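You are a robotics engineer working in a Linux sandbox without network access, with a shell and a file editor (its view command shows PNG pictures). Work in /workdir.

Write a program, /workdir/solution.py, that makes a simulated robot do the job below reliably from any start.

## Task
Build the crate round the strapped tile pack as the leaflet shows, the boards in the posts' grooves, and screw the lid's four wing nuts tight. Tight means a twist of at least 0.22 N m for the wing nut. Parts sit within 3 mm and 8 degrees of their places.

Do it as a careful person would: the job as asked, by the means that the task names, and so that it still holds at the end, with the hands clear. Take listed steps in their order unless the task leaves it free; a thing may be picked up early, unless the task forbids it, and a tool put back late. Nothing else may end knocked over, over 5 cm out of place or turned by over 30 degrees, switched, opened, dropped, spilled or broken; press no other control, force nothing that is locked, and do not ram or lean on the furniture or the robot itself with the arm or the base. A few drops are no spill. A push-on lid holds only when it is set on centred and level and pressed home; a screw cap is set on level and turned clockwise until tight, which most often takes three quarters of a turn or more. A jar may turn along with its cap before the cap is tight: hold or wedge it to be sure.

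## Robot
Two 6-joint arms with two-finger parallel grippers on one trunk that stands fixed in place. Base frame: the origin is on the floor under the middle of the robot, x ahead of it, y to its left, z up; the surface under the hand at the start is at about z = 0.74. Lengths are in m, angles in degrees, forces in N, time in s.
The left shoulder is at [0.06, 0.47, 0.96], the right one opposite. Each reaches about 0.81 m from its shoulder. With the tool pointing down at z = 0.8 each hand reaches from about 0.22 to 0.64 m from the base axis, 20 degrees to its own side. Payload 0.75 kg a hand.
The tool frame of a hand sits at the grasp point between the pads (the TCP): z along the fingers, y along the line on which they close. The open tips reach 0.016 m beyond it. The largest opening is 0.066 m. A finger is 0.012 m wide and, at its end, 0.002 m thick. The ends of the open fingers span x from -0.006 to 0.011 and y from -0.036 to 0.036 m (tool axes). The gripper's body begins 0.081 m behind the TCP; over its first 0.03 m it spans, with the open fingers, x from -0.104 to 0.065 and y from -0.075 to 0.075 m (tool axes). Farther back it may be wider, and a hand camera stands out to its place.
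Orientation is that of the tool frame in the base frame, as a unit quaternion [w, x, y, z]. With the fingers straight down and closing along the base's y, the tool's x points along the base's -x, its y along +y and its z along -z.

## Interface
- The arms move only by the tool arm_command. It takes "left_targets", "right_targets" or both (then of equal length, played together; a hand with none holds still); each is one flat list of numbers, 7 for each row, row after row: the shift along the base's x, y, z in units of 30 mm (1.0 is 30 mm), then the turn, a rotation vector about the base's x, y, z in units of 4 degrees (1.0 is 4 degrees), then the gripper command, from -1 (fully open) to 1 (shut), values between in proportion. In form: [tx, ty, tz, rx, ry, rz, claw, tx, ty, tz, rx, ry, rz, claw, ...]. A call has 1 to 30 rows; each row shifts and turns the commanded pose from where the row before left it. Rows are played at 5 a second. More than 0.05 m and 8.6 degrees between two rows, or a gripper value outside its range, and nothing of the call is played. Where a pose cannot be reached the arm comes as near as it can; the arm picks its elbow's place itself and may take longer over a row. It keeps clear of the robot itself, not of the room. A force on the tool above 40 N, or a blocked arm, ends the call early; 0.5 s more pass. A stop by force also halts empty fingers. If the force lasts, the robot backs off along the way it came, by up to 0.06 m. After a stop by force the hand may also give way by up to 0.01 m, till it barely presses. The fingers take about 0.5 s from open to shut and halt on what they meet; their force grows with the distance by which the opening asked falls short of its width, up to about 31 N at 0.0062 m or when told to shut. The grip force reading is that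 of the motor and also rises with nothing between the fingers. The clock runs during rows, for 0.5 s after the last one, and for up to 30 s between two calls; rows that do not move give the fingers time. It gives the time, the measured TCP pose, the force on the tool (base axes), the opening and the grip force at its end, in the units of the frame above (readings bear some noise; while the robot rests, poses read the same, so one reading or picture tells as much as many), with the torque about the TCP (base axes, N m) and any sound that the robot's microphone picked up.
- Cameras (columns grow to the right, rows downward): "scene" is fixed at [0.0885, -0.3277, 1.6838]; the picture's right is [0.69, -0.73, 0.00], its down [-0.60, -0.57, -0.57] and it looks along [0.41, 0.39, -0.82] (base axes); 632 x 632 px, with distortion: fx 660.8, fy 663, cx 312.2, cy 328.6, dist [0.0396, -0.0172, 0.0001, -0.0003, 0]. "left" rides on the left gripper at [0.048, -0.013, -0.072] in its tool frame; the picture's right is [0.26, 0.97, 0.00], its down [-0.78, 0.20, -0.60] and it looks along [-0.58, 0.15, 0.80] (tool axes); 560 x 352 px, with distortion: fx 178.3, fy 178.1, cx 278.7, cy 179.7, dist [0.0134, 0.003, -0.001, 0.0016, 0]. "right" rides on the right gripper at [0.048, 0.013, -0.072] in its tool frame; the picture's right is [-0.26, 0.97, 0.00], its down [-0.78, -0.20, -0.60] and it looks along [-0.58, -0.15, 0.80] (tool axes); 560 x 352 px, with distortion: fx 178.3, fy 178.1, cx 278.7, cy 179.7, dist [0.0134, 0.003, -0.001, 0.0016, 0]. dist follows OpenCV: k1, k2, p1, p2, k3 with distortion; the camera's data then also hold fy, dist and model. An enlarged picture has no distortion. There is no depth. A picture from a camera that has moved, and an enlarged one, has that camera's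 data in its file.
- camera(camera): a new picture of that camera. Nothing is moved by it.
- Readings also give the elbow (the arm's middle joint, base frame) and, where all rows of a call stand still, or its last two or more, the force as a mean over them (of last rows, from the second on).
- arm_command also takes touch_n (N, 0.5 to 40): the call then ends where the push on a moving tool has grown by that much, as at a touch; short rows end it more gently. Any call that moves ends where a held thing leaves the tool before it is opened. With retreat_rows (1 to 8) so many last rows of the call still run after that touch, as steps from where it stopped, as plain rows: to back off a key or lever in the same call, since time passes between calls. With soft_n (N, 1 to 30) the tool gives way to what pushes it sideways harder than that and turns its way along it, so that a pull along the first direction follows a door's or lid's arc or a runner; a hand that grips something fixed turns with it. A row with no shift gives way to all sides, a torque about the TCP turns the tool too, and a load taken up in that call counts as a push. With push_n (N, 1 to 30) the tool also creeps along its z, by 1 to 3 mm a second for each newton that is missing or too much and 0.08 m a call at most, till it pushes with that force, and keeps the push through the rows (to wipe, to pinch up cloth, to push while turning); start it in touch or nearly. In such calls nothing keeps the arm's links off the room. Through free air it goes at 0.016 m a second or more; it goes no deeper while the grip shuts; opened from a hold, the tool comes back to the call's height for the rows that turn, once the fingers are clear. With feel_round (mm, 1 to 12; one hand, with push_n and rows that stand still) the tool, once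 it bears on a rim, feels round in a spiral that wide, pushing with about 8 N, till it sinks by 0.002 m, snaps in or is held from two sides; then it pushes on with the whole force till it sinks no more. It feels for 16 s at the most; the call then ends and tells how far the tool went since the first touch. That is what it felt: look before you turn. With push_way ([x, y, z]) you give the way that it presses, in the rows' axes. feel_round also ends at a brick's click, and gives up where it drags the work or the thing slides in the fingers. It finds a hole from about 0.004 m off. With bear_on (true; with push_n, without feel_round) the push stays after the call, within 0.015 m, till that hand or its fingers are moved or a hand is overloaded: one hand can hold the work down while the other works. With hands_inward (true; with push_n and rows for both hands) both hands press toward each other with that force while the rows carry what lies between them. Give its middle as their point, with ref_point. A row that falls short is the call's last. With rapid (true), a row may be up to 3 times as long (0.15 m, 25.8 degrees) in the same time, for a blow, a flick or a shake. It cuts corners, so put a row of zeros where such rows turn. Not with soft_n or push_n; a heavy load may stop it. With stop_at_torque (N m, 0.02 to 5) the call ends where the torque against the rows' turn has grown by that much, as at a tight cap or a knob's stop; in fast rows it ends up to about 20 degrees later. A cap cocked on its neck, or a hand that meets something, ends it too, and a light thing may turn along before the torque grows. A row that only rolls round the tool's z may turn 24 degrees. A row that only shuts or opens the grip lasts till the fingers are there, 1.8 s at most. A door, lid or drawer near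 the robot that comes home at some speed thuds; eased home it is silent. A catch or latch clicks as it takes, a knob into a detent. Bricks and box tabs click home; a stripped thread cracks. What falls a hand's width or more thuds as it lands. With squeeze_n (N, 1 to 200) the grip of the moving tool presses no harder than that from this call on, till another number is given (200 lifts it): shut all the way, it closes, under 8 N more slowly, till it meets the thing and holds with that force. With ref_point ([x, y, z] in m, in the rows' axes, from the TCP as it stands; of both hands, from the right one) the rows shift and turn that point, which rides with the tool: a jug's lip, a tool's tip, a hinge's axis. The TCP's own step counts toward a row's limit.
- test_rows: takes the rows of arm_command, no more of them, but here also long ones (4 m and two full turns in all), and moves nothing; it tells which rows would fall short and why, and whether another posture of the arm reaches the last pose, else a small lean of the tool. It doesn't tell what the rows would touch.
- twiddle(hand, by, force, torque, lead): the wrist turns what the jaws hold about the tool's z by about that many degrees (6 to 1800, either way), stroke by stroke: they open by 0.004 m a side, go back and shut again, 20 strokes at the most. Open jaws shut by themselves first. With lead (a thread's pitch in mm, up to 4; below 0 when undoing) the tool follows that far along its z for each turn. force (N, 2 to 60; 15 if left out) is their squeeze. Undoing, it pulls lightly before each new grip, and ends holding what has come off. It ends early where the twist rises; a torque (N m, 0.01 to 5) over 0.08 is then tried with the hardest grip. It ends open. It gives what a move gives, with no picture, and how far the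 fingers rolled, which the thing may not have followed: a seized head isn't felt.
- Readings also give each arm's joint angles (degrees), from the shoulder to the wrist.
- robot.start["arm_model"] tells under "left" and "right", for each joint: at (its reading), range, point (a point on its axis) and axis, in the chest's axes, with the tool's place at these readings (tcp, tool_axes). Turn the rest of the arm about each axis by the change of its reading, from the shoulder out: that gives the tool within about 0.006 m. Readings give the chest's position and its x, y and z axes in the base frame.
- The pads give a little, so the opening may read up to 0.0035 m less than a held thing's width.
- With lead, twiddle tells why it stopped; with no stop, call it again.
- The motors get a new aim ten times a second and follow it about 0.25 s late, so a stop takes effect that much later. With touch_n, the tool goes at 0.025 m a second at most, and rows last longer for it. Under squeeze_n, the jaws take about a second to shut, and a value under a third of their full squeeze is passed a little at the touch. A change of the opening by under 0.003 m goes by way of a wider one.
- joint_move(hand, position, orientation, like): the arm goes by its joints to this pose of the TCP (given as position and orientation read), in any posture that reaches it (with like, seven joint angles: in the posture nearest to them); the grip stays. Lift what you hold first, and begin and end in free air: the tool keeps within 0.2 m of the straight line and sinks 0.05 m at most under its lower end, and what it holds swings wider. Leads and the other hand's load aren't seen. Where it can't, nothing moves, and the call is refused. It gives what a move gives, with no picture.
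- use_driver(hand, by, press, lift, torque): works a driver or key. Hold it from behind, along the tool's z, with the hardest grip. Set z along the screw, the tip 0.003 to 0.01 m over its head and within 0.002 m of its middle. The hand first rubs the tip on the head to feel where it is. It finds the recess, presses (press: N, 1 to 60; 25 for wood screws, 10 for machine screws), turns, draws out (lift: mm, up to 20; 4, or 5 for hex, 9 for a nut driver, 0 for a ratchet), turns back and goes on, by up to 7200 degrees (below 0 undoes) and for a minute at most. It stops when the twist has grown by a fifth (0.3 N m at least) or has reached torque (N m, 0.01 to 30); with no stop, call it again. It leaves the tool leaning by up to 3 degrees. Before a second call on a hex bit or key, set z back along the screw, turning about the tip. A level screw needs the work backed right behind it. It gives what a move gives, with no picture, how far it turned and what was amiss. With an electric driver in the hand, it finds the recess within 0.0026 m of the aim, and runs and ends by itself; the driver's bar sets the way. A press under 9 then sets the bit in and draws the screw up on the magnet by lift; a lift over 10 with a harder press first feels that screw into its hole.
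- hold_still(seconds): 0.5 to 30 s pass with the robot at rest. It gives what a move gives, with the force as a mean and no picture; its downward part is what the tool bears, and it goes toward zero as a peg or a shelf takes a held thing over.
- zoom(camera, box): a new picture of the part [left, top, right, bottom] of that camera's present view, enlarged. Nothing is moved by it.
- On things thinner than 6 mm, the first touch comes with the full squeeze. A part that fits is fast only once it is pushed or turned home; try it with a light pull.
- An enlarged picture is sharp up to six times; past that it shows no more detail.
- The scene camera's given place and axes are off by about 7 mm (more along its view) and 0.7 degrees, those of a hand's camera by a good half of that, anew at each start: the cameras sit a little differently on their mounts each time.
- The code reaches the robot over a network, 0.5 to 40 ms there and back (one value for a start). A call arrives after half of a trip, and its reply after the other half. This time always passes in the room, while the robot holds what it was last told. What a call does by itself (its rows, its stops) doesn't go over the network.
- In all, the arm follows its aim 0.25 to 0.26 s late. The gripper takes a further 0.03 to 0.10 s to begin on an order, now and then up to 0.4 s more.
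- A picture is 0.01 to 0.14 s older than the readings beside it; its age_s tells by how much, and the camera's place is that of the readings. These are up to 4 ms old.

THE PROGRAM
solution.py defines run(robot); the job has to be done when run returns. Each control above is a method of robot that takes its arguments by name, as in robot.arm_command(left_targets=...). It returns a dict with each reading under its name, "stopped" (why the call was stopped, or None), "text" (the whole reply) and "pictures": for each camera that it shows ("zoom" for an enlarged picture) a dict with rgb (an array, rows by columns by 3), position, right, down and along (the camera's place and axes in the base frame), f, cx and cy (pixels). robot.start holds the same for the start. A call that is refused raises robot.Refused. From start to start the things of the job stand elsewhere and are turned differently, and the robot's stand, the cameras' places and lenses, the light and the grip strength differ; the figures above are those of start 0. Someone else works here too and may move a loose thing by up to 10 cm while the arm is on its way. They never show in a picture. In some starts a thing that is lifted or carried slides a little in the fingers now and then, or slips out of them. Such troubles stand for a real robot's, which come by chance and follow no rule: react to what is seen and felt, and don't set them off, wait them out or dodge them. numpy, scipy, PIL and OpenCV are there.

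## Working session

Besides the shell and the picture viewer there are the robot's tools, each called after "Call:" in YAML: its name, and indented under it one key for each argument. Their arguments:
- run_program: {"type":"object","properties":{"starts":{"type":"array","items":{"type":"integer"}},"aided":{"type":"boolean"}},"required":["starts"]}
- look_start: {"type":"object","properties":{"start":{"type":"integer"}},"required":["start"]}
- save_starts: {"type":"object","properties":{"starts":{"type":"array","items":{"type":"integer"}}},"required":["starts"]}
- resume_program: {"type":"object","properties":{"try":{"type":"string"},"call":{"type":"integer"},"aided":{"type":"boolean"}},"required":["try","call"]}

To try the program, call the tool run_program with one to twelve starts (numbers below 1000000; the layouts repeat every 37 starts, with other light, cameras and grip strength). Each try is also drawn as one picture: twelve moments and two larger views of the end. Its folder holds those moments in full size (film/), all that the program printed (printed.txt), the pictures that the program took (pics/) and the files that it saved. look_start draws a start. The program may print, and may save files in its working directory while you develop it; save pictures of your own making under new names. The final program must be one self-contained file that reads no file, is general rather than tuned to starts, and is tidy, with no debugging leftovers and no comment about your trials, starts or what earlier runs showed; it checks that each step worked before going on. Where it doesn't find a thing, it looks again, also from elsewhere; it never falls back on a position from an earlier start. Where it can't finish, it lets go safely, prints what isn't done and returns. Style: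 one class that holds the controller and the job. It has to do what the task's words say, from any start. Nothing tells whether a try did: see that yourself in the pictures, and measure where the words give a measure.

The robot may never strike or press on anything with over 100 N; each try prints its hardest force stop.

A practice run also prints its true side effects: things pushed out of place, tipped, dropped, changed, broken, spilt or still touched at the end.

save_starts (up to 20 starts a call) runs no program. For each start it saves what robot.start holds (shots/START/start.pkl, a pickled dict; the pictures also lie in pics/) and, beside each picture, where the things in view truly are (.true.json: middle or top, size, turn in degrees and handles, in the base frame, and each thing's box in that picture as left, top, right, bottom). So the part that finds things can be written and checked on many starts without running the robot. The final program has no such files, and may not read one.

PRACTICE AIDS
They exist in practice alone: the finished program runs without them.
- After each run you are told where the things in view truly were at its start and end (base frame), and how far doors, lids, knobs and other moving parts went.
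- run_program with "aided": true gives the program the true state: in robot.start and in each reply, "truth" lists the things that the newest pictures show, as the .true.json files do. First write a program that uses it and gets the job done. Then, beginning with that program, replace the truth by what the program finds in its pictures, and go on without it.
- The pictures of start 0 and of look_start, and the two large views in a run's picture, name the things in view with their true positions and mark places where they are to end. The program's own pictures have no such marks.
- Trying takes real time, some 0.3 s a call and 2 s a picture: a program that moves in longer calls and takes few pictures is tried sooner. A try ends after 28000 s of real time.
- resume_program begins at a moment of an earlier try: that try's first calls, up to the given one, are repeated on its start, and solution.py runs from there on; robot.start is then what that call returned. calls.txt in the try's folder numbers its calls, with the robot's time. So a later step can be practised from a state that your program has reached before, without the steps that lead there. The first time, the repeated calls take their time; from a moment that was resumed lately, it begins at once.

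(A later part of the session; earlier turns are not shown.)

```bash
cd /workdir; cat src/c_vision.py src/d_room.py
```

```text
# ---------------------------------------------------------------- fitting shapes to pictures

def make_view(picture, camera, screens=(), doubt=None):
    """An undistorted picture with its gradients, the camera's pose and its doubt, and the things that hide parts of it."""
    lab = cv2.cvtColor(picture["rgb"].astype(np.float32) / 255, cv2.COLOR_RGB2Lab)
    gx, gy = gradients(lab)
    return Record(rgb=picture["rgb"], lab=lab, gx=gx, gy=gy, camera=camera, doubt=doubt, screens=list(screens),
                  focal=picture["f"], middle=np.array([picture["cx"], picture["cy"]]), size=np.array(lab.shape[1::-1]))


def gradients(lab):
    smooth = cv2.GaussianBlur(lab, (0, 0), 0.6)
    return cv2.Sobel(smooth, -1, 1, 0, scale=1 / 8), cv2.Sobel(smooth, -1, 0, 1, scale=1 / 8)


def pixels(view, points):
    """Pixels of points that are given in the camera's axes."""
    return view.middle + view.focal * points[..., :2] / np.maximum(points[..., 2:], 1e-3)


def blocked(points, eye, solids, shrink):
    """Which sight lines from the eye to the points pass through one of the boxes."""
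    ray = points - eye
    ray[np.abs(ray) < 1e-9] = 1e-9
    t0 = (solids[None, :, :3] + shrink - eye) / ray[:, None]
    t1 = (solids[None, :, 3:] - shrink - eye) / ray[:, None]
    near, far = np.minimum(t0, t1).max(2), np.maximum(t0, t1).min(2)
    return ((near < far) & (near < 1) & (near > 0)).any(1)


def outline(shape, eye):
    """Edge points and directions of a shape, with the flanks of its cylinders as seen from the eye."""
    points, tangents = [shape.points], [shape.tangents]
    for x, y, z0, z1, radius in shape.rods:
        way = eye[:2] - [x, y]
        flank = np.arccos(min(radius / np.hypot(*way), 1))
        heights = np.arange(z1 - MM, z0, -2.5 * MM)
        for a in np.arctan2(way[1], way[0]) + np.array([-flank, flank]):
            points.append(np.c_[np.tile([x + radius * np.cos(a), y + radius * np.sin(a)], (len(heights), 1)), heights])
            tangents.append(np.tile(UP, (len(heights), 1)))
    return np.vstack(points), np.vstack(tangents)


def seen_edges(view, shape, T, others=()):
    """The edge points of a shape at T that the view shows: their places, pixels and normals in the picture."""
    M = inverse(view.camera) @ T
    eye = inverse(M)[:3, 3]
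    points, tangents = outline(shape, eye)
    local = apply(M, points)
    uv = pixels(view, local)
    along = pixels(view, local + tangents @ M[:3, :3].T * 1e-4) - uv
    length = np.linalg.norm(along, axis=1) + 1e-12
    keep = (local[:, 2] > 0.01) & (uv > 2).all(1) & (uv < view.size - 3).all(1)
    keep &= length * local[:, 2] > 0.15e-4 * view.focal
    keep[keep] = ~blocked(points[keep], eye, shape.solids, 0.15 * MM)
    for other in itertools.chain(view.screens, others):
        N = inverse(other.T) @ T
        start, end = apply(N, eye), apply(N, shape.centre)
        share = np.clip((other.shape.centre - start) @ (end - start) / ((end - start) @ (end - start)), 0, 1)
        if np.linalg.norm(start + share * (end - start) - other.shape.centre) < other.shape.radius + shape.radius:
            keep[keep] = ~blocked(apply(N, points[keep]), start, other.shape.solids, 0.0)
    normals = np.c_[-along[:, 1], along[:, 0]] / length[:, None]
    return Record(points=points[keep], local=local[keep], uv=uv[keep], normals=normals[keep], R=M[:3, :3])


def edge_peaks(view, seen, reach):
    """Offsets and strengths of the picture's edges along the normals of the seen points."""
    steps = np.arange(-reach - 1, reach + 2)
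    grid = (seen.uv[:, None] + seen.normals[:, None] * steps[None, :, None]).astype(np.float32)
    gx, gy = (cv2.remap(g, grid, None, cv2.INTER_LINEAR) for g in (view.gx, view.gy))
    nx, ny = seen.normals[:, 0, None, None], seen.normals[:, 1, None, None]
    across, along = np.linalg.norm(gx * nx + gy * ny, axis=2), np.linalg.norm(gy * nx - gx * ny, axis=2)
    before, here, after = across[:, :-2], across[:, 1:-1], across[:, 2:]
    peak = (here >= before) & (here > after)
    offsets = steps[1:-1] + np.where(peak, 0.5 * (before - after) / np.minimum(before - 2 * here + after, -1e-6), 0)
    strength = np.maximum(here - 1.5 * along[:, 1:-1], 0) * peak
    return offsets, strength ** 2 / (strength ** 2 + 4)


def edge_matches(view, thing, others, reach):
    """The edges within reach of a thing's outline, and how the outline moves with the thing and with the camera."""
    seen = seen_edges(view, thing.shape, thing.T, others)
    if not len(seen.points):
        return None
    n, local = seen.normals, seen.local
    slope = np.c_[n, -(n * local[:, :2]).sum(1) / local[:, 2]] * view.focal / local[:, 2:]
    own, scale = slope @ seen.R, view.focal / np.median(local[:, 2])
    width = int(np.clip(np.ceil(reach * scale), 2, 40))
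    offset, strength = edge_peaks(view, seen, width)
    levers, facing = seen.points - thing.shape.centre, own[:, :2] ** 2 / (own ** 2).sum(1, keepdims=True)
    return Record(by_thing=np.c_[own, np.cross(levers, own)], offset=offset, strength=strength,
                  sides=np.c_[facing * (levers[:, :2] > 0), facing * (levers[:, :2] < 0)],
                  by_camera=-np.c_[slope, np.cross(local, slope)], width=width, blur=max(0.8, 0.25 * MM * scale))


def fit_things(views, things, reaches=(4, 2, 1, 0.6), others=()):
    """Moves things, and the cameras that are in doubt, until the things' edges lie on those of the views.

    A thing's spread is how far it may lie from where it was: three shifts and three turns about its middle, in its own
    axes. Each fit has the pose, the count of its edge points in view, the share of them that were found (score), that
    share on its weakest side, and the information matrix.
    """
    fits = [Record(shape=thing.shape, T=thing.T) for thing in things]
    views = [Record(**vars(view)) for view in views]
    doubt = next((view.doubt for view in views if view.doubt is not None), np.ones(6))
    stiffness = 1 / np.concatenate([thing.spread for thing in things] + [doubt]) ** 2
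    moved = np.zeros(len(stiffness))
    for reach in reaches:
        matches = []
        for view, (k, fit) in itertools.product(views, enumerate(fits)):
            match = edge_matches(view, fit, [*others, *fits[:k], *fits[k + 1:]], reach * MM)
            if match:
                match.thing, match.J = k, np.zeros((len(match.offset), len(moved)))
                match.J[:, 6 * k:6 * k + 6] = match.by_thing
                match.J[:, -6:] = match.by_camera * (view.doubt is not None)
                matches.append(match)
        x = np.zeros(len(moved))
        for narrowing in np.geomspace(0.6, 0.15, 6):
            information, pull = np.diag(stiffness), -stiffness * moved
            for m in matches:
                sigma = max(0.5, m.width * narrowing)
                weight = m.strength * np.exp(-(m.offset - (m.J @ x)[:, None]) ** 2 / (2 * sigma ** 2))
                total = weight.sum(1)
                trust = total / (total + 0.3) / (4 * sigma ** 2)
                information += m.J.T @ (m.J * trust[:, None])
                pull += m.J.T @ (trust * (weight * m.offset).sum(1) / (total + 1e-9))
            x = np.linalg.solve(information, pull)
        moved += x
        for fit, step in zip(fits, x.reshape(-1, 6)):
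            fit.T = fit.T @ pose(fit.shape.centre) @ small_pose(step) @ pose(-fit.shape.centre)
        for view in views:
            view.camera = view.camera @ small_pose(x[-6:] * (view.doubt is not None))
    for k, fit in enumerate(fits):
        own = [m for m in matches if m.thing == k]
        found = np.concatenate([[], *((m.strength * np.exp(-(m.offset - (m.J @ x)[:, None]) ** 2 / (2 * m.blur ** 2))).max(1) for m in own)])
        sides = np.vstack([np.zeros((0, 4)), *(m.sides for m in own)])
        fit.count, fit.score, fit.weakest = len(found), found.sum() / max(len(found), 1), (found @ sides / (sides.sum(0) + 1)).min()
        fit.information, fit.views = information[6 * k:6 * k + 6, 6 * k:6 * k + 6], views
    return fits


def fit_shape(views, shape, T, spread, reaches=(4, 2, 1, 0.6), others=()):
    return fit_things(views, [Record(shape=shape, T=T, spread=spread)], reaches, others)[0]


def best_fit(views, shape, starts, spread, reaches, others=()):
    """The best of the fits from several poses; that from the first is taken if it is good or nearly the best."""
    first = fit_shape(views, shape, starts[0], spread, reaches, others)
    if first.score > 0.58:
        return first
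    rest = max((fit_shape(views, shape, T, spread, reaches, others) for T in starts[1:]), key=lambda fit: fit.score, default=first)
    return rest if rest.score > first.score + 0.06 else first


def round_about(T, distance):
    """A pose, and eight more at that distance round it on the level."""
    return [T] + [pose(distance * turn_z(k * np.pi / 4)[0]) @ T for k in range(8)]


def spread_of(shift, height, tilt, yaw):
    """A spread from mm and degrees."""
    return np.array([shift * MM, shift * MM, height * MM, tilt * DEG, tilt * DEG, yaw * DEG])


def edge_layers(gx, gy, blur):
    """For eight directions, how much more edge there is near each pixel than round about."""
    layers, xx, xy, yy = [], (gx * gx).sum(2), (gx * gy).sum(2), (gy * gy).sum(2)
    for k in range(8):
        c, s = np.float32(np.cos(k * np.pi / 8)), np.float32(np.sin(k * np.pi / 8))
        across = np.clip(c * c * xx + 2 * c * s * xy + s * s * yy, 0, xx + yy)
        g = np.maximum(np.sqrt(across) - 1.5 * np.sqrt(xx + yy - across), 0)
        edge = cv2.GaussianBlur(cv2.dilate(g * g / (g * g + 9), np.ones((3, 3))), (0, 0), blur)
        layers.append(edge - 0.7 * cv2.blur(edge, (31, 31)))
    return np.array(layers)


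def layer_of(normals):
    return np.round(np.arctan2(normals[:, 1], normals[:, 0]) / (np.pi / 8)).astype(int) % 8


def slid_poses(view, shape, T, radius, others=(), count=3):
    """The poses, turned about the camera by up to radius pixels, at which the shape lies best on the picture."""
    seen = seen_edges(view, shape, T, others)
    if not len(seen.points):
        return []
    layers = np.pad(edge_layers(view.gx, view.gy, 2.0), ((0, 0), (radius, radius), (radius, radius)))
    votes = np.zeros((2 * radius + 1,) * 2, np.float32)
    for (u, v), k in zip(np.round(seen.uv).astype(int), layer_of(seen.normals)):
        votes += layers[k, v:v + 2 * radius + 1, u:u + 2 * radius + 1]
    rows, columns = np.nonzero(votes == cv2.dilate(votes, np.ones((9, 9))))
    start, poses = seen.uv.mean(0) - view.middle, []
    for i in np.argsort(-votes[rows, columns])[:count]:
        end = start + [columns[i] - radius, rows[i] - radius]
        turn = np.cross(unit(np.r_[start, view.focal]), unit(np.r_[end, view.focal]))
        poses.append(view.camera @ pose(R=rotation(turn)) @ inverse(view.camera) @ T)
    return poses


# ---------------------------------------------------------------- searching pictures for parts

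def make_kind(shape, number, period, cell, least, colour=None, spots=(), foot=0.0, heading=0.0):
    """A kind of part: how many there are, the turn after which it looks the same, and how it is recognised.

    cell is the grain of the search in mm, least the lowest score that counts, spots are places of the given colour.
    """
    return Record(shape=shape, number=number, period=period * DEG, cell=cell * MM, least=least, colour=colour,
                  spots=np.array(spots, float).reshape(-1, 3) * MM, foot=foot * MM, heading=heading)


KINDS = {
    "base": make_kind(base_shape(), 1, 180, 2.5, 0.45, "wood", [(0, 50, 28), (0, -50, 28)]),
    "leaflet": make_kind(leaflet_shape(), 1, 60, 5, 0.35),
    "lid": make_kind(lid_shape(), 1, 180, 2.5, 0.45, "wood", [(60, 0, 8), (-60, 0, 8)]),
    "pack": make_kind(pack_shape(), 1, 180, 1.5, 0.4, "green", [(12, 0, 100), (-12, 0, 100)]),
    "post": make_kind(post_shape(), 4, 360, 1, 0.45, "wood", [(-9, -9, 104), (10, -10, 104), (-10, 10, 104)]),
    "long board": make_kind(board_shape(132), 4, 180, 1.3, 0.33, "wood", [(x, 0, 52) for x in (-58, -20, 20, 58)], 8),
    "short board": make_kind(board_shape(92), 4, 180, 1.3, 0.33, "wood", [(x, 0, 52) for x in (-38, 0, 38)], 8),
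    "nut": make_kind(nut_shape(), 4, 180, 0.9, 0.3, "grey", [(0, 0, 8.5), (0, 6, 8.5), (0, -6, 8.5)]),
}
BASE, RACK, PLATE, NOTCHES = KINDS["base"].shape, rack_shape(), plate_shape(), notches_shape()
CRATE = make_shape(prism(rectangle(-100, 100, -80, 80), 0, 170), [solid(-100, 100, -80, 80, 0, 170)], 10)


def colour_mask(lab, colour):
    richness = np.hypot(lab[..., 1], lab[..., 2]) / (lab[..., 0] + 16)
    if colour == "wood":
        return (richness > 0.24) & (lab[..., 2] > lab[..., 1])
    return lab[..., 1] < -1 if colour == "green" else richness < 0.27


def top_edges(shape, cell):
    """The level edges that show from above, thinned out, as points and normals for each of the main heights."""
    p, boxes = shape.points[:, None], shape.solids
    under = ((p[..., :2] > boxes[:, :2] - 0.5 * MM) & (p[..., :2] < boxes[:, 3:5] + 0.5 * MM)).all(2)
    keep = (np.abs(shape.tangents[:, 2]) < 0.01) & ~(under & (boxes[:, 5] > p[..., 2] + 2 * MM)).any(1)
    points, normals = shape.points[keep], shape.tangents[keep] @ turn_z(np.pi / 2)
    levels = np.round(points[:, 2] / (2 * cell))
    heights, counts = np.unique(levels, return_counts=True)
    stride = int(np.ceil(len(points) / 90))
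    return [(points[levels == z][::stride], normals[levels == z][::stride]) for z in heights[counts > 0.1 * len(points)]]


def from_above(view, image, height, low, cell, size):
    """What the picture shows of a level plane, on a grid whose columns and rows run along x and y."""
    M = inverse(view.camera)
    K = np.array([[view.focal, 0, view.middle[0]], [0, view.focal, view.middle[1]], [0, 0, 1]])
    H = K @ np.c_[M[:3, :2] * cell, apply(M, [*low, height])]
    return cv2.warpPerspective(image, H, size, flags=cv2.INTER_LINEAR | cv2.WARP_INVERSE_MAP)


def likely_poses(view, kind, area, taken=(), count=8):
    """The places and turns on the table, within an area (low and high corner), where the view looks most like the kind."""
    shape, cell, z = kind.shape, kind.cell, TABLE + kind.foot
    rays = np.c_[(box_corners((0, 0), view.size) - view.middle) / view.focal, np.ones(4)] @ view.camera[:3, :3].T
    spots = view.camera[:2, 3] + rays[:, :2] * (view.camera[2, 3] - z) / np.maximum(-rays[:, 2:], 0.05)
    low, high = np.maximum(area[0], spots.min(0) - 0.05), np.minimum(area[1], spots.max(0) + 0.05)
    if (high - low).min() < 4 * cell:
        return []
    border = int(np.hypot(*np.maximum(shape.high, -shape.low)[:2]) / cell) + 2
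    columns, rows = ((high - low) / cell).astype(int).tolist()
    grid = (low - border * cell, cell, (columns + 2 * border, rows + 2 * border))
    shrink = cell * view.focal / np.linalg.norm(view.camera[:3, 3] - [*(low + high) / 2, z])
    lab = cv2.GaussianBlur(view.lab, (0, 0), max(0.3, 0.4 * shrink))

    def shifted(image, points):
        return [image[..., v:v + rows:2, u:u + columns:2] for u, v in np.round(points[:, :2] / cell).astype(int) + border]

    templates = []
    for points, normals in top_edges(shape, cell):
        inside = cv2.erode(from_above(view, np.ones(lab.shape[:2], np.uint8), z + points[0, 2], *grid), np.ones((7, 7)))
        gx, gy = (g * inside[..., None] for g in gradients(from_above(view, lab, z + points[0, 2], *grid)))
        templates.append((points, normals, edge_layers(gx, gy, 1.0)))
    free = np.ones(grid[2][::-1], np.uint8)
    if kind.colour:
        painted = colour_mask(from_above(view, lab, z + kind.spots[0, 2], *grid), kind.colour)
        free = cv2.dilate(painted.astype(np.uint8), np.ones((3, 3)))
    for thing in taken:
        footprint = (apply(thing.T, thing.shape.corners)[:, :2] - grid[0]) / cell
        cv2.fillConvexPoly(free, cv2.convexHull(footprint.astype(np.int32)), 0)
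    yaws = kind.heading + np.linspace(-0.5, 0.5, int(kind.period * border / 2.5), endpoint=False) * kind.period
    best, best_yaw = np.zeros((2, (rows + 1) // 2, (columns + 1) // 2), np.float32)
    for yaw in yaws:
        R, votes = turn_z(yaw).T, np.zeros_like(best)
        for points, normals, layers in templates:
            for piece, k in zip(shifted(layers, points @ R), layer_of(normals @ R)):
                votes += piece[k]
        for piece in shifted(free, kind.spots @ R):
            votes *= piece
        best_yaw[votes > best] = yaw
        best = np.maximum(best, votes)
    floor = max(0.4 * best.max(), 0.1 * sum(len(points) for points, _, _ in templates))
    v, u = np.nonzero((best == cv2.dilate(best, np.ones((7, 7)))) & (best > floor))
    return [raised(on_table(*(low + 2 * cell * np.array([u[i], v[i]])), best_yaw[v[i], u[i]]), kind.foot)
            for i in np.argsort(-best[v, u])[:count]]


def overlapping(a, b):
    """Whether the middle or an end of one thing lies over the footprint of the other."""
    for one, other in ((a, b), (b, a)):
        probes = one.shape.centre + np.outer([-0.3, 0, 0.3], [one.shape.high[0] - one.shape.low[0], 0, 0])
        p = apply(inverse(other.T) @ one.T, probes)[:, :2]
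        if ((p > other.shape.low[:2] - 4 * MM) & (p < other.shape.high[:2] + 4 * MM)).all(1).any():
            return True
    return False


def find_parts(view, kind, number, area, known=(), slack=1.0):
    """Up to that many places, apart from the known things, where a part of the kind may stand; the likeliest first.

    slack widens the heights and tilts allowed, for cameras whose poses are less sure.
    """
    spread, grain = spread_of(8, 1.5 * slack, 0.4 * slack, 8), kind.cell / MM
    fits = [fit_shape([view], kind.shape, T, spread, (3 * grain * slack, 3 * grain, 2 * grain, grain, 0.6), known)
            for T in likely_poses(view, kind, area, known, number + 3)]
    chosen, size = [], len(kind.shape.points)
    for fit in sorted(fits, key=lambda fit: -fit.score * fit.count / (fit.count + 0.1 * size)):
        if fit.score > 0.7 * kind.least and fit.count > 0.15 * size and not any(overlapping(fit, other) for other in [*known, *chosen]):
            chosen.append(fit)
    return chosen[:number]


def closest_fit(view, kind, starts, others, reaches):
    """The fit of a part that stands at about one of the poses or, if it is a post, is turned from there by quarter turns."""
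    fit = best_fit([view], kind.shape, starts, spread_of(4, 1, 0.5, 4), reaches, others)
    if kind is KINDS["post"]:
        turns = [fit.T @ pose(R=turn_z(k * np.pi / 2)) for k in range(4)]
        T = max(turns, key=lambda T: fit_shape([view], NOTCHES, T, spread_of(0.2, 0.2, 0.1, 0.3), (0.6,), others).score)
        fit = fit_shape([view], kind.shape, T, spread_of(2, 1, 0.5, 2), reaches[-2:], others)
    return fit


# ---------------------------------------------------------------- room to move, holds and seats

MAP_CORNER, MAP_SIZE = np.array([0.0, -0.9]), (1100, 1800)
TIGHT, ROOMY, WIDE = (2, 1.5), (4, 2), (16, 18)
HAND_BALLS = np.array([(0, -30, -20), (0, 30, -20), (0, -50, -85), (0, 50, -85), (40, 0, -85), (-85, 0, -118),
                       (-10, 0, -130), (-10, 0, -190)]) * MM
PAD = np.array([2, 0, 8]) * MM
RELEASE = 7 * MM
STROKE = np.array([-75, 145]) * DEG
TWIST = 0.31
WING_LAG = 55 * DEG
CAMERA_DOUBT = spread_of(2, 2, 0.4, 0.4)


def height_map(things, margins):
    """The height of what stands on each square millimetre of the table, grown sideways and upward by the margins."""
    heights, pieces = np.full(MAP_SIZE, TABLE, np.float32), []
    for thing in things:
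        pieces += [(apply(thing.T, box_corners(box[:3], box[3:])), margins[0]) for box in thing.shape.solids]
        pieces += [(apply(thing.T, [(x, y, z1)] * 2), margins[0] + r / MM) for x, y, _, z1, r in thing.shape.rods]
    for corners, margin in sorted(pieces, key=lambda piece: piece[0][:, 2].max()):
        hull = cv2.convexHull(np.round((corners[:, :2] - MAP_CORNER) / MM).astype(np.int32)[:, ::-1].copy())
        cv2.fillConvexPoly(heights, hull, float(corners[:, 2].max()))
        cv2.polylines(heights, [hull], True, float(corners[:, 2].max()), int(2 * margin))
    return heights + margins[1] * MM


def room_map(things, front):
    """How far each square millimetre of the table is from the things and from the line x = front."""
    free = height_map(things, (1, 0)) < TABLE + MM
    free[:int((front - MAP_CORNER[0]) / MM)] = False
    return cv2.distanceTransform(free.astype(np.uint8), cv2.DIST_L2, 5) * MM


def looked_up(chart, points):
    cells = np.clip(np.round((points[..., :2] - MAP_CORNER) / MM).astype(int), 0, np.array(MAP_SIZE) - 1)
    return chart[cells[..., 0], cells[..., 1]]


def rise_to_clear(heights, points):
    """How far the points have to rise to be above the map; less than zero where they are."""
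    return float((looked_up(heights, points) - points[:, 2]).max())


def spread_on_table(places, points):
    """Where points lie that ride on things at the given places (x, y, yaw)."""
    x, y, yaw = np.moveaxis(places, -1, 0)[..., None]
    c, s = np.cos(yaw), np.sin(yaw)
    return np.stack([x + c * points[:, 0] - s * points[:, 1], y + s * points[:, 0] + c * points[:, 1]], axis=-1)


def footprint(shape, spacing=0.016):
    """Points all over the patch of table that a shape covers."""
    return np.array(list(itertools.product(*(np.linspace(low, high, int((high - low) / spacing) + 2)
                                             for low, high in zip(shape.low[:2], shape.high[:2])))))


def cheapest_paths(tolls, start):
    """Costs from the start to all cells of a grid with a toll for each cell, and the cell before each on the way."""
    cells, links = np.arange(tolls.size).reshape(tolls.shape), []
    for step in list(itertools.product((-1, 0, 1), repeat=tolls.ndim))[:3 ** tolls.ndim // 2]:
        a, b = (cells[tuple(slice(max(way * d, 0), n + min(way * d, 0)) for d, n in zip(step, tolls.shape))].ravel() for way in (1, -1))
        costs = (tolls.flat[a] + tolls.flat[b]) / 2 * np.linalg.norm(step)
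        links.append(np.array([costs, a, b])[:, costs < np.inf])
    costs, a, b = np.hstack(links)
    graph = coo_matrix((costs, (a.astype(int), b.astype(int))), (tolls.size,) * 2)
    return csgraph.dijkstra(graph, directed=False, indices=start, return_predecessors=True)


def without(things, *left_out):
    return [thing for thing in things if not any(thing is other for other in left_out)]


def built_on(T, parts):
    """Seated parts as things, for a base that has the pose T."""
    return [Record(shape=part.shape, T=T @ part.seat, spread=spread_of(2, 1, 0.5, 2)) for part in parts]


def arm_points(stand, q, gap, load=None):
    """Points on the gripper, on the underside of the forearm, and on a load that is given in the tool's axes."""
    T, elbow, wrist, axes = arm_chain(stand, q)
    forearm = np.linspace(wrist, elbow, 12)[:, None] + np.outer([-0.03, 0, 0.03], axes[1]) - 0.04 * UP
    points = gripper_shape(round(gap / MM)).points
    return np.vstack([apply(T, points if load is None else np.vstack([points, load])), forearm.reshape(-1, 3)])


def arm_balls(stand, q):
    """Middles of balls, 4 cm in radius, that cover an arm from the elbow on."""
    T, elbow, wrist, _ = arm_chain(stand, q)
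    return np.vstack([apply(T, HAND_BALLS), np.linspace(wrist, elbow, 6)])


def room_between(balls, others):
    return np.linalg.norm(balls[:, None] - others, axis=2).min() - 0.08


def make_holds(places, headings, width, opening, heavy=False):
    """Ways to hold a part: the tool's pose in the part's axes, leaning about the line on which the fingers close."""
    return [Record(G=pointing(np.array(place) * MM, heading * DEG, tilt * DEG) @ pose(-PAD), width=width * MM,
                   opening=opening * MM, tilt=tilt, heavy=heavy, square=None,
                   cost=abs(tilt) / 30 + (tilt / 45) ** 2 + (abs(place[0]) + place[2] - places[0][2]) / 25 + 0.3 * (tilt < 0))
            for place in places for heading in headings for tilt in range(-60, 61, 10)]


def aslant(hold, angle):
    """A hold that leans sideways by some degrees, for a part that is too far for the square one."""
    G = raised(hold.G @ pose(PAD, rotation([angle * DEG, 0, 0])) @ pose(-PAD), min(abs(angle) * 0.3, 4) * MM)
    return Record(G=G, width=hold.width, opening=hold.opening + abs(angle) * 0.35 * MM, tilt=hold.tilt, heavy=hold.heavy,
                  square=hold, cost=hold.cost + abs(angle) / 4)


HOLDS = {
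    "pack": make_holds([(0, 0, 82)], (0, 180), 23.5, 42, heavy=True),
    "post": make_holds([(0, 0, 72), (0, 0, 87)], (0, 90, 180, 270), 30, 46),
    "long board": make_holds([(x, 0, 41) for x in (-40, -20, 0, 20, 40)], (0, 180), 8, 24),
    "short board": make_holds([(x, 0, 41) for x in (-24, -12, 0, 12, 24)], (0, 180), 8, 24),
    "lid": make_holds([(0, 0, 22)], (0, 180), 21.6, 40),
    "nut": (make_holds([(0, -1, 13)], [90], 38, 52) + make_holds([(0, 1, 13)], [270], 38, 52)
            + make_holds([(-15.5, 0, 16.5), (15.5, 0, 16.5)], (0, 180), 4.2, 26)),
}
CORNERS = [(-75, -55), (75, -55), (75, 55), (-75, 55)]
ROD_HOLDS = [Record(G=pointing(np.array([*corner, 130]) * MM, heading * DEG, tilt * DEG) @ pose(-PAD), width=7.4 * MM,
                    opening=28 * MM, heavy=False, square=None, cost=tilt / 60, corner=(corner[0] * MM, corner[1] * MM))
             for corner in CORNERS for heading in range(0, 360, 20) for tilt in range(0, 61, 15)]


FEET = {name: np.array(points) * MM for name, points in {
    "pack": [(-49, 0, 0), (49, 0, 0)], "post": [(0, 0, 0)], "long board": [(-64, 0, 0), (64, 0, 0)],
    "short board": [(-44, 0, 0), (44, 0, 0)], "lid": [(-75, -55, 0), (75, -55, 0), (75, 55, 0), (-75, 55, 0)], "nut": [(0, 0, 0)]}.items()}


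def easiest_first(ways):
    return sorted((way for way in ways if way.cost < np.inf), key=lambda way: way.cost)


def clearing(part, hold):
    """How far above a hold the tool has its fingertips well clear of the part's top."""
    return apply(part.T, part.shape.corners)[:, 2].max() - apply(part.T @ hold.G, PAD)[2] + 0.017


def gripping(arm, hold):
    return arm.gap > 1.2 * MM and abs(arm.gap - hold.width + MM) < 3.5 * MM


def burdened(arm):
    return arm.held is not None and arm.hold.heavy


def centred(grip, hold):
    """A part's pose in the tool's axes, once the closing fingers have squared it up between them."""
    normal = grip[:3, :3] @ hold.G[:3, 1]
    squared = pose(PAD) @ pose(R=rotation(np.cross(normal, [0, 1, 0]))) @ pose(-PAD) @ grip
    return pose([0, -apply(squared, hold.G[:3, 3])[1], 0]) @ squared


def make_seat(kind, place, yaws, mouth, play, hover=18, fall=0, bite=2.5):
    """A part's place in the crate, in mm.

    mouth is the height at which the part begins to be guided, bite how far below that it surely is, play how far off it
    may come to the mouth, and fall how far it may slide down by itself.
    """
    return Record(kind=kind, poses=[pose(np.array(place) * MM, turn_z(yaw * DEG)) for yaw in yaws],
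                  mouth=mouth * MM, play=play * MM, hover=hover * MM, fall=fall * MM, bite=bite * MM)


STEPS = [
    ("the tile pack", [make_seat("pack", (0, 0, 28), (0, 180), 44, 1.3)]),
    ("the posts", [make_seat("post", (*corner, 28), [90 * k], 151, 0.9) for k, corner in enumerate(CORNERS)]),
    *((name, [make_seat("short board", (x, 0, z), (90, 270), 132, 1.0, 30, 55) for x in (-75, 75)]
       + [make_seat("long board", (0, y, z), (0, 180), 132, 1.0, 30, 55) for y in (-55, 55)])
      for name, z in (("the lower boards", 28), ("the upper boards", 80))),
    ("the lid", [make_seat("lid", (0, 0, 132), (0, 180), 151, 1.0)]),
    ("the wing nuts", [make_seat("nut", (*corner, 140), range(0, 360, 15), 151, 0.8, bite=1.3) for corner in CORNERS]),
]
```

```bash
cd /workdir; cat src/e_control.py src/f_look.py
```

```text
# ---------------------------------------------------------------- the controller and the job

class CrateBuilder:
    """Controls the two arms and builds the crate. Poses are true ones in the base frame, unless named as read.

    A step that goes wrong raises RuntimeError; the job then looks again and takes the step anew.
    """

    def __init__(self, robot):
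        self.robot = robot
        self.arms = []
        for hand in HANDS:
            read = reading_pose(robot.start, hand)
            mount = inverse(read) @ picture_pose(robot.start["pictures"][hand])
            self.arms.append(Record(hand=hand, side=np.sign(SHOULDER[hand][1]), stand=pose(SHOULDER[hand]),
                                    offsets=np.zeros(6), stated_mount=mount, mount=mount, aim=read, aim_known=False,
                                    trim=np.zeros(6), claw=-1.0, held=None, grip=None, hold=None))
        self.arms[0].other, self.arms[1].other = self.arms[::-1]
        self.lenses = robot.start["pictures"]
        self.sightings = []
        self.base = Record(kind="base", shape=BASE, T=None)
        self.front = None
        self.lost = None
        self.slack = None
        self.seated = []
        self.loose = []
        self.fixtures = [Record(shape=PLATE, T=pose())]
        self.note(robot.start)

    # ------------------------------------------------------------ readings and plain motion

    def note(self, reply):
        """Takes in the readings of a reply."""
        for arm in self.arms:
            arm.read = reading_joints(reply, arm.hand)
            arm.gap = reply[arm.hand + "_finger_gap"]
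            arm.twist = -self.tool(arm)[:3, 2] @ reply[arm.hand + "_ft_torque"]
        return reply

    @staticmethod
    def joints(arm):
        return arm.read + arm.offsets

    def tool(self, arm):
        return tool_at(arm.stand, self.joints(arm))

    def send(self, moves, turn_limit=8.4 * DEG, **options):
        """Plays lists of aims, in read poses, for one or both arms, and returns why the robot stopped, if it did."""
        arms = [arm for arm, _ in moves]
        last, steps = [arm.aim for arm in arms], []
        for k in range(max(len(aims) for _, aims in moves)):
            goals = [aims[min(k, len(aims) - 1)] for _, aims in moves]
            distance, angle = np.max([apart(a, b) for a, b in zip(last, goals)], axis=0)
            parts = int(max(distance / 0.049, angle / turn_limit)) + 1
            steps += [[between(a, b, (i + 1) / parts) for a, b in zip(last, goals)] for i in range(parts)]
            last = goals
        for first in range(0, len(steps), 30):
            targets = {arm.hand + "_targets": [] for arm in arms}
            for step in steps[first:first + 30]:
                for arm, T in zip(arms, step):
                    turn = rotation_vector(T[:3, :3] @ arm.aim[:3, :3].T)
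                    targets[arm.hand + "_targets"] += np.r_[(T - arm.aim)[:3, 3] / 0.03, turn / (4 * DEG), arm.claw].tolist()
                    arm.aim = T
            stopped = self.note(self.robot.arm_command(**targets, **options))["stopped"]
            if stopped:
                self.trace("stopped", stopped)
                for arm in arms:
                    arm.aim, arm.aim_known = self.aim_for(arm, self.joints(arm), 0), False
                return stopped
        return None

    @staticmethod
    def aim_for(arm, q, ways):
        """The aim that brings the joints to q when each comes there the given way."""
        sag, play = sag_and_play(q)
        return tool_at(pose(SHOULDER[arm.hand]), q - arm.offsets + arm.trim + sag + ways * play)

    def renew_aim(self, arm):
        """Sets the robot's aim outright, in free air, so that it is known again. Where that is refused, the estimate stays."""
        aim = self.aim_for(arm, self.joints(arm), 0)
        turn = rotation_vector(aim[:3, :3])
        half = np.linalg.norm(turn) / 2
        with contextlib.suppress(self.robot.Refused):
            self.note(self.robot.joint_move(hand=arm.hand, position=aim[:3, 3].tolist(),
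                                            orientation=np.r_[np.cos(half), unit(turn) * np.sin(half)].tolist(),
                                            like=np.insert(arm.read * JOINT_SIGNS[arm.hand] / DEG, 2, 0).tolist()))
            arm.aim, arm.aim_known = aim, True

    def follow(self, *paths, learn=0.5, **options):
        """Moves arms along paths of joint angles, with the aim led ahead against friction."""
        moves = []
        for arm, path in paths:
            path = np.vstack([self.joints(arm), path])
            steps = np.diff(path, axis=0)
            ways = np.sign(steps) * (np.abs(steps).sum(0) > 0.05 * DEG)
            for k in range(1, len(ways)):
                ways[k] = np.where(ways[k] == 0, ways[k - 1], ways[k])
            moves.append((arm, [self.aim_for(arm, q, way) for q, way in zip(path, np.vstack([ways[:1], ways]))]))
        stopped = self.send(moves, **options)
        for arm, path in paths:
            if not stopped and arm.aim_known:
                arm.trim += learn * np.clip(path[-1] - self.joints(arm), -2 * DEG, 2 * DEG)
        return stopped

    def straight_path(self, arm, goal, step=0.025, start=None):
        start = self.tool(arm) if start is None else start
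        distance, angle = apart(start, goal)
        count = int(np.ceil(max(distance / step, angle / (6.5 * DEG), 1e-3)))
        return [joints_for(arm.stand, between(start, goal, (k + 1) / count)) for k in range(count)]

    @staticmethod
    def joint_path(arm, start, goal, step):
        poses = [tool_at(arm.stand, q) for q in np.linspace(start, goal, 9)]
        distance, angle = np.max([apart(a, b) for a, b in zip(poses, poses[1:])], axis=0) * 8
        return list(np.linspace(start, goal, int(np.ceil(max(distance, angle * 0.32, abs(goal - start)[2] * 0.25) / step)) + 1)[1:])

    def slide(self, arm, goal, step=0.004, learn=0.0):
        """Moves the tool straight to a near goal; returns how far above it the tool has stayed."""
        self.follow((arm, self.straight_path(arm, goal, step)), learn=learn)
        return (self.tool(arm) - goal)[2, 3]

    def come_over(self, arm, goal, points=((0, 0, 0),), tolerance=0.6 * MM, tries=10):
        """Comes down on the goal in free air, again and again, until the tool's points are on their plumb lines.

        Each time every joint first backs off through its play, so that it answers to a small correction.
        """
        distance, angle = apart(self.tool(arm), goal)
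        if distance > 0.015 or angle > 2 * DEG:
            self.slide(arm, raised(goal, 0.009), 0.012, 0.8)
        trim, misses = arm.trim.copy(), 0
        for attempt in range(tries):
            stop = raised(goal, 0.003 * (attempt == 0 and distance > 0.008))
            q = joints_for(arm.stand, stop)
            way = q - joints_for(arm.stand, raised(stop, 0.005))
            ways = np.where(np.abs(way) > 0.02 * DEG, np.sign(way), 1)
            way = ways * np.maximum(np.abs(way), 0.12 * DEG)
            cycle = ((1, -1), (1.6, -1.1), (1.6, -1.1), (1.6, 0.8), (0.8, 1), (0, 1))
            stopped = self.send([(arm, [self.aim_for(arm, q - back * way, lead * ways) for back, lead in cycle])])
            errors, allowed = apply(goal, points) - apply(self.tool(arm), points), tolerance * (1 + attempt / tries)
            misses += bool(stopped) or np.abs(errors).max() > 0.012
            if misses > 3:
                arm.trim = trim
                raise RuntimeError("the %s arm has met something" % arm.hand)
            if stopped:
                self.renew_aim(arm)
                continue
            arm.trim += np.clip(q - self.joints(arm), -2 * DEG, 2 * DEG) * max(0.35, 1 / (1 + attempt))
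            self.trace("over", errors, pose_change(inverse(goal) @ self.tool(arm))[3:])
            if np.hypot(*errors.T[:2]).max() < allowed and np.abs(errors[:, 2]).max() < 1.5 * MM + allowed:
                return

    def set_gap(self, arm, gap, **options):
        arm.claw = claw_for(gap)
        self.send([(arm, [arm.aim])], **options)

    def roll(self, arm, angle, step=8 * DEG, **options):
        """Turns the tool about its own axis; returns why the robot stopped, if it did."""
        step = step if arm.aim_known else min(step, 8 * DEG)
        angles = np.linspace(0, angle, int(abs(angle) / step) + 2)[1:]
        return self.send([(arm, [arm.aim @ pose(R=turn_z(a)) for a in angles])], 23 * DEG, **options)

    # ------------------------------------------------------------ moving among the things on the table

    def things(self, *left_out):
        """All that is known to stand on the table, but for the given things and those in a hand."""
        crate = [] if self.base.T is None else [self.base, *built_on(self.base.T, self.seated)]
        return without(crate + self.fixtures + self.loose, *left_out, *(arm.held for arm in self.arms))

    @staticmethod
    def reach(arm, T):
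        q = joints_for(arm.stand, T)
        return q if within_reach(q) else None

    @staticmethod
    def load_points(arm):
        return None if arm.held is None else apply(arm.grip, arm.held.shape.points)

    def lifted(self, arm, q, height):
        """Joint angles that have the tool that much higher: straight up while the elbow stays bent, then by the shoulder."""
        T = tool_at(arm.stand, q)
        for straight in np.linspace(height, 0, 7):
            higher = self.reach(arm, raised(T, straight)) if straight else q.copy()
            if higher is not None and (higher[2] > BENT or not straight):
                higher[1] -= (height - straight) / max(np.hypot(*(T - arm.stand)[:2, 3]), 0.2)
                return higher

    def rise(self, arm):
        """Goes straight up until the hand and its load are well above all that stands near."""
        points = arm_points(arm.stand, self.joints(arm), arm.gap, self.load_points(arm))
        height = rise_to_clear(height_map(self.things(), WIDE), points)
        if height > 0:
            self.follow((arm, [self.lifted(arm, self.joints(arm), h) for h in np.linspace(0, height + 0.004, int(height / 0.012) + 3)[1:]]),
                        learn=0)

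    def route(self, arm, end, heights):
        """Joint angles by way of which the arm gets past the other arm and over the things, and down to the end; or None."""
        start, load = self.joints(arm), self.load_points(arm)
        others = arm_balls(arm.other.stand, self.joints(arm.other))
        ends = [(q, arm_points(arm.stand, q, arm.gap, load)) for q in (start, end)]
        near = apart(tool_at(arm.stand, start), tool_at(arm.stand, end))[0] < 0.06
        for level in [0] * int(near) + list(np.arange(0.86, 1.1, 0.03)):
            rises = [max(0, level - points[:, 2].min(), rise_to_clear(heights, points)) for _, points in ends]
            high = [self.lifted(arm, q, rise) for (q, _), rise in zip(ends, rises)]
            across = self.joint_path(arm, *high, 0.014)
            if (all(rise_to_clear(heights, arm_points(arm.stand, q, arm.gap, load)) < (-0.02 if level else 0.004) for q in across)
                    and all(room_between(arm_balls(arm.stand, q), others) > 0.01 for q in [*across, end])):
                return [start, *high, *(self.lifted(arm, end, h) for h in np.arange(rises[1] - 0.04, 0.01, -0.04)), end]
        return None

    def travel(self, arm, goal, other_yields=True):
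        """Takes the tool to a goal in free air. The joints' friction can set off the force stop; it then goes on more slowly."""
        for step in (0.018, 0.014, 0.01, 0.01, 0.01) if burdened(arm) else (0.028 if arm.held else 0.04, 0.018, 0.012):
            self.rise(arm)
            if not arm.aim_known:
                self.renew_aim(arm)
            end, heights = joints_for(arm.stand, goal), height_map(self.things(), WIDE)
            corners = self.route(arm, end, heights)
            if corners is None and other_yields:
                self.park(arm.other)
                corners = self.route(arm, end, heights)
            if corners is None:
                raise RuntimeError("no free way for the %s arm" % arm.hand)
            legs = [self.joint_path(arm, a, b, step) for a, b in zip(corners, corners[1:])]
            path = [q for leg in legs if leg for q in leg + leg[-1:]]
            if not path or not self.follow((arm, path)):
                return
        raise RuntimeError("the %s arm was stopped on its way" % arm.hand)

    @staticmethod
    def parking_pose(arm):
        return pointing([0.3, 0.5 * arm.side, 1.08], 7 * DEG * arm.side, 0)

    def parked(self, arm):
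        return apart(self.tool(arm), self.parking_pose(arm))[0] < 0.05

    def park(self, arm):
        if not self.parked(arm):
            self.travel(arm, self.parking_pose(arm))

    # ------------------------------------------------------------ cameras and calibration

    def camera(self, arm):
        return self.tool(arm) @ arm.mount

    def screens(self):
        """The grippers, which hide parts of every picture."""
        return [Record(shape=gripper_shape(round(arm.gap / MM)), T=self.tool(arm)) for arm in self.arms]

    def snap(self, arm, points, margin=0.01, most=4.0, doubt=None):
        """A picture that covers the points, enlarged up to so many times, from an arm's camera or else the scene camera."""
        name = arm.hand if arm else "scene"
        lens = self.lenses[name]
        camera = self.camera(arm) if arm else picture_pose(lens)
        size, local = np.array(lens["rgb"].shape[1::-1]), apply(inverse(camera), points)
        depth = np.maximum(local[:, 2:], 0.02)
        low = np.clip(((local[:, :2] - margin) / depth).min(0) * lens["f"] + [lens["cx"], lens["cy"]], 0, size)
        high = np.clip(((local[:, :2] + margin) / depth).max(0) * lens["f"] + [lens["cx"], lens["cy"]], 0, size)
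        half = size * np.clip(((high - low) / size).max(), 1 / most, 1) / 2
        middle = np.clip((low + high) / 2, half, size - half)
        box = [int(v) for v in np.round(np.r_[middle - half, middle + half])]
        return make_view(self.robot.zoom(camera=name, box=box)["pictures"]["zoom"], camera, self.screens(), doubt)

    @staticmethod
    def viewpoint(arm, eye, target, roll=0.0, off_axis=12 * DEG, aside=0.0):
        """Tool pose that has the camera at the eye and the target in the part of its picture above the fingers."""
        way = unit(np.asarray(target, float) - eye)
        outward = np.asarray(eye)[:2] - arm.stand[:2, 3]
        level = turn_z(np.arctan2(outward[1], outward[0]) + np.pi / 2)[:, 0]
        side = unit(level - way * (level @ way))
        R = np.array([np.cross(side, way), side, way]).T @ turn_z(roll) @ rotation([aside, 0, 0]) @ turn_y(off_axis)
        return pose(eye - R @ arm.mount[:3, 3], R)

    def look_down(self, arm, place, radius, height=0.38, swing=0.0):
        """A picture of a round patch of the table, from as nearly above it as the arm reaches, or from one side."""
        target = np.r_[place[:2], TABLE + 0.03]
        outward = unit((target - arm.stand[:3, 3]) * [1, 1, 0])
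        for back in np.arange(0, 0.6, 0.02):
            eye = target + UP * height - back * outward + swing * np.cross(UP, outward)
            goal = self.viewpoint(arm, eye, target, off_axis=9 * DEG)
            q = self.reach(arm, goal)
            if q is not None and q[2] > BENT and abs(goal[1, 3]) < 0.56:
                self.travel(arm, goal)
                return self.snap(arm, target + radius * np.array([turn_z(k * np.pi / 4)[0] for k in range(8)]), 0)
        return None

    def scan_for_base(self):
        """Finds the base roughly, with the scene camera or else with those of the hands."""
        area, kind = np.array([[0.2, -0.35], [0.8, 0.35]]), KINDS["base"]
        views = (self.look_down(arm, (x, y), 0.24, 0.42) for x in (0.48, 0.36, 0.6) for y in (0.04, -0.08, 0.16) for arm in self.arms)
        for view in filter(None, itertools.chain([self.snap(None, box_corners((0.17, -0.3, TABLE), (0.75, 0.3, 0.8)))], views)):
            for fit in find_parts(view, kind, 1, area, slack=5):
                if fit.score > kind.least:
                    self.base.T = levelled(fit.T)
                    return
        raise RuntimeError("the crate's base is not to be seen")

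    def sight_base(self, arm, margin):
        """Finds the base in a picture of the hand's camera and keeps the sighting for the calibration."""
        view = self.snap(arm, apply(self.base.T, BASE.corners), margin, 6)
        radius = int(view.focal * 1.5 * margin / np.linalg.norm((view.camera - self.base.T)[:3, 3])) + 5
        fits = [fit_shape([view], BASE, T, spread_of(20, 20, 6, 6), (9, 5, 2.5, 1.2, 0.6))
                for T in slid_poses(view, BASE, self.base.T, radius)]
        best = max(fits, key=lambda fit: fit.score, default=None)
        self.trace("sight", view, best)
        if best is None or best.score < 0.48 or best.count < 300:
            return False
        doubt = np.linalg.inv(best.information) * 4 + np.diag(spread_of(0.2, 0.2, 0.04, 0.04)) ** 2
        self.sightings.append(Record(arm=arm, read=arm.read, M=inverse(view.camera) @ best.T,
                                     weight=np.linalg.cholesky(np.linalg.inv(doubt)).T))
        return True

    def calibrate(self):
        """Fits each arm's joint offsets, camera mount and stand, and the base's place, to the sightings of the base.

        Returns how far each sighting is from agreeing, in its own standard deviations.
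        """
        middle = pose(BASE.centre)
        own_spread = np.r_[np.full(6, 2.5 * DEG), spread_of(3, 6, 0.35, 0.35), spread_of(3, 2, 0.35, 0.01)]
        spread = np.r_[own_spread, own_spread, 0.05, 0.05, 0.2]

        def settings(x, arm):
            own = x[:18] if arm is self.arms[0] else x[18:36]
            return own[:6], arm.stated_mount @ small_pose(own[6:12]), pose(SHOULDER[arm.hand]) @ small_pose(own[12:])

        def base_at(x):
            return self.base.T @ pose([*x[36:38], 0], turn_z(x[38]))

        def misfit(x):
            errors, T = [], base_at(x) @ middle
            for sighting in self.sightings:
                offsets, mount, stand = settings(x, sighting.arm)
                seen = tool_at(stand, sighting.read + offsets) @ mount @ sighting.M @ middle
                errors.append(sighting.weight @ pose_change(inverse(seen) @ T))
            return np.array(errors)

        x = np.zeros(len(spread))
        for round_ in range(6):
            errors = misfit(x)
            trust = 1 / np.sqrt(1 + (errors ** 2).sum(1, keepdims=True) / 30) if round_ > 1 else 1
            J = np.array([((misfit(x + step) - errors) * trust).ravel() for step in np.eye(len(x)) * 1e-6]).T / 1e-6
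            x -= np.linalg.solve(J.T @ J + np.diag(spread ** -2), J.T @ (errors * trust).ravel() + x / spread ** 2)
        errors = np.linalg.norm(misfit(x), axis=1)
        for arm in self.arms:
            arm.offsets, arm.mount, arm.stand = settings(x, arm)
        self.base.T = base_at(x)
        return errors

    def learn_arms(self):
        """Looks at the base from many postures of each arm, to learn where its camera and fingers truly are."""
        postures = [(0, 0.36, 1.17, 0), (-22, 0.3, 1.22, 35), (-20, 0.45, 1.1, 75), (0, 0.24, 1.08, 30), (22, 0.32, 1.2, -20),
                    (18, 0.44, 1.09, -70), (0, 0.41, 1.21, -45), (0, 0.46, 1.08, 5), (-28, 0.38, 1.08, -15), (26, 0.38, 1.07, 40)]
        self.sightings = []
        for arm in self.arms:
            found = 0
            for swing, radius, height, roll in postures:
                way = self.base.T[:2, 3] - arm.stand[:2, 3]
                eye = np.r_[arm.stand[:2, 3] + radius * turn_z(arm.side * swing * DEG)[:2, :2] @ unit(way), height]
                goal = self.viewpoint(arm, eye, self.base.T[:3, 3] + 0.05 * UP, arm.side * roll * DEG, 18 * DEG)
                if self.reach(arm, goal) is not None:
                    self.travel(arm, goal)
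                    if self.sight_base(arm, 0.05 if found < 2 else 0.02):
                        found += 1
                        errors = self.calibrate()
            self.park(arm)
            self.trace("calibrated", arm, found, errors)
            if found < 5 or np.sort(errors)[-2] > 8:
                raise RuntimeError("the %s arm's sightings of the base do not agree" % arm.hand)

    # ------------------------------------------------------------ finding the parts

    def missing(self, name):
        return KINDS[name].number - sum(part.kind == name for part in self.loose + self.seated)

    def all_found(self):
        return not any(map(self.missing, HOLDS))

    def take_stock(self, arm, place, radius=0.15, height=0.38, swing=0.0):
        """Looks at a patch of the table, and adds the missing parts that an enlarged picture bears out."""
        view = None if self.all_found() else self.look_down(arm, place, radius, height, swing)
        for name in filter(self.missing, HOLDS if view else ()):
            kind = KINDS[name]
            guesses = find_parts(view, kind, self.missing(name) + 1, WORK_AREA, [thing for thing in self.things() if thing.shape is not RACK])
            for guess in itertools.takewhile(lambda _: self.missing(name), guesses):
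                close, others = self.snap(arm, apply(guess.T, kind.shape.corners), 0.01, 6), self.things() + without(guesses, guess)
                fit = closest_fit(close, kind, [guess.T], others, (2, 1, 0.5))
                self.trace("stock", name, guess, close, fit, others)
                if fit.score > kind.least and fit.weakest > 0.18 and fit.count > 0.2 * len(kind.shape.points):
                    self.loose.append(Record(kind=name, shape=fit.shape, T=levelled(fit.T, kind.foot), score=fit.score))
                    if kind.foot:
                        self.fixtures.append(Record(shape=RACK, T=levelled(fit.T)))

    def survey(self):
        """Looks the table over, again from other sides while parts are missing."""
        if len(self.fixtures) == 1:
            view = self.snap(None, box_corners((0.55, -0.35, TABLE), (1.0, 0.45, 1.0)))
            leaflets = find_parts(view, KINDS["leaflet"], 1, np.array([[0.45, -0.4], [1.0, 0.45]]), slack=3)
            self.fixtures += [Record(shape=fit.shape, T=levelled(fit.T)) for fit in leaflets]
        places = ((0.54, 0.26), (0.35, 0.24), (0.3, 0.04), (0.5, 0.04), (0.7, 0.2), (0.7, 0.44), (0.5, 0.48), (0.3, 0.44), (0.42, 0.64))
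        for (height, swing, shift), arm in itertools.product(((0.38, 0, 0), (0.33, 0.08, 0.07), (0.33, -0.08, -0.07)), self.arms):
            for x, y in places:
                self.take_stock(arm, (x, (y + shift) * arm.side), 0.15, height, swing)
            self.park(arm)
        if not self.all_found():
            raise RuntimeError("not all parts are to be seen: " + ", ".join(filter(self.missing, HOLDS)))

    def find_front(self):
        """Finds the table's front edge: the first long straight edge between the parts and the robot."""
        view = self.look_down(self.arms[0], (0.3, 0.0), 0.17)
        self.front = min(apply(thing.T, thing.shape.corners)[:, 0].min() for thing in [self.base, *self.loose])
        strip = from_above(view, view.lab, TABLE, np.array([0.15, -0.1]), 2 * MM, (int((self.front - 0.15) / (2 * MM)), 100))
        edges = np.flatnonzero(np.median(np.linalg.norm(gradients(strip)[0], axis=2), axis=0) > 1.5)
        if len(edges):
            self.front = 0.15 + 2 * MM * edges[-1]
        self.trace("front", self.front)

    def find_crate(self):
        """Finds the crate, as far as it is built, after it has been pushed or moved."""
        kind = make_kind(self.crate_shape(self.seated), 1, 180, 2.5, 0.33, heading=yaw_of(self.base.T))
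        place = self.base.T[:2, 3]
        for swing, arm in itertools.product((0, 0.08, -0.08), self.arms[::1 if place[1] > 0 else -1]):
            view = None if arm.held else self.look_down(arm, place, 0.22, 0.45, swing)
            for fit in find_parts(view, kind, 1, place + [[-0.13], [0.13]], slack=2) if view else ():
                self.trace("refit", view, self.base, fit, ())
                if fit.score > kind.least:
                    self.base.T, self.lost = levelled(fit.T), None
                    return
        raise RuntimeError("the crate is not to be seen")

    def search(self):
        """Looks for what was lost round the place where it was last seen, then all over the table."""
        for swing in (0, 0.08, -0.08):
            self.take_stock(self.arms[int(self.lost.T[1, 3] < 0)], self.lost.T[:2, 3], 0.18, 0.38, swing)
        if not self.all_found():
            self.survey()
        self.lost = None

    def trace(self, *what):
        pass
```

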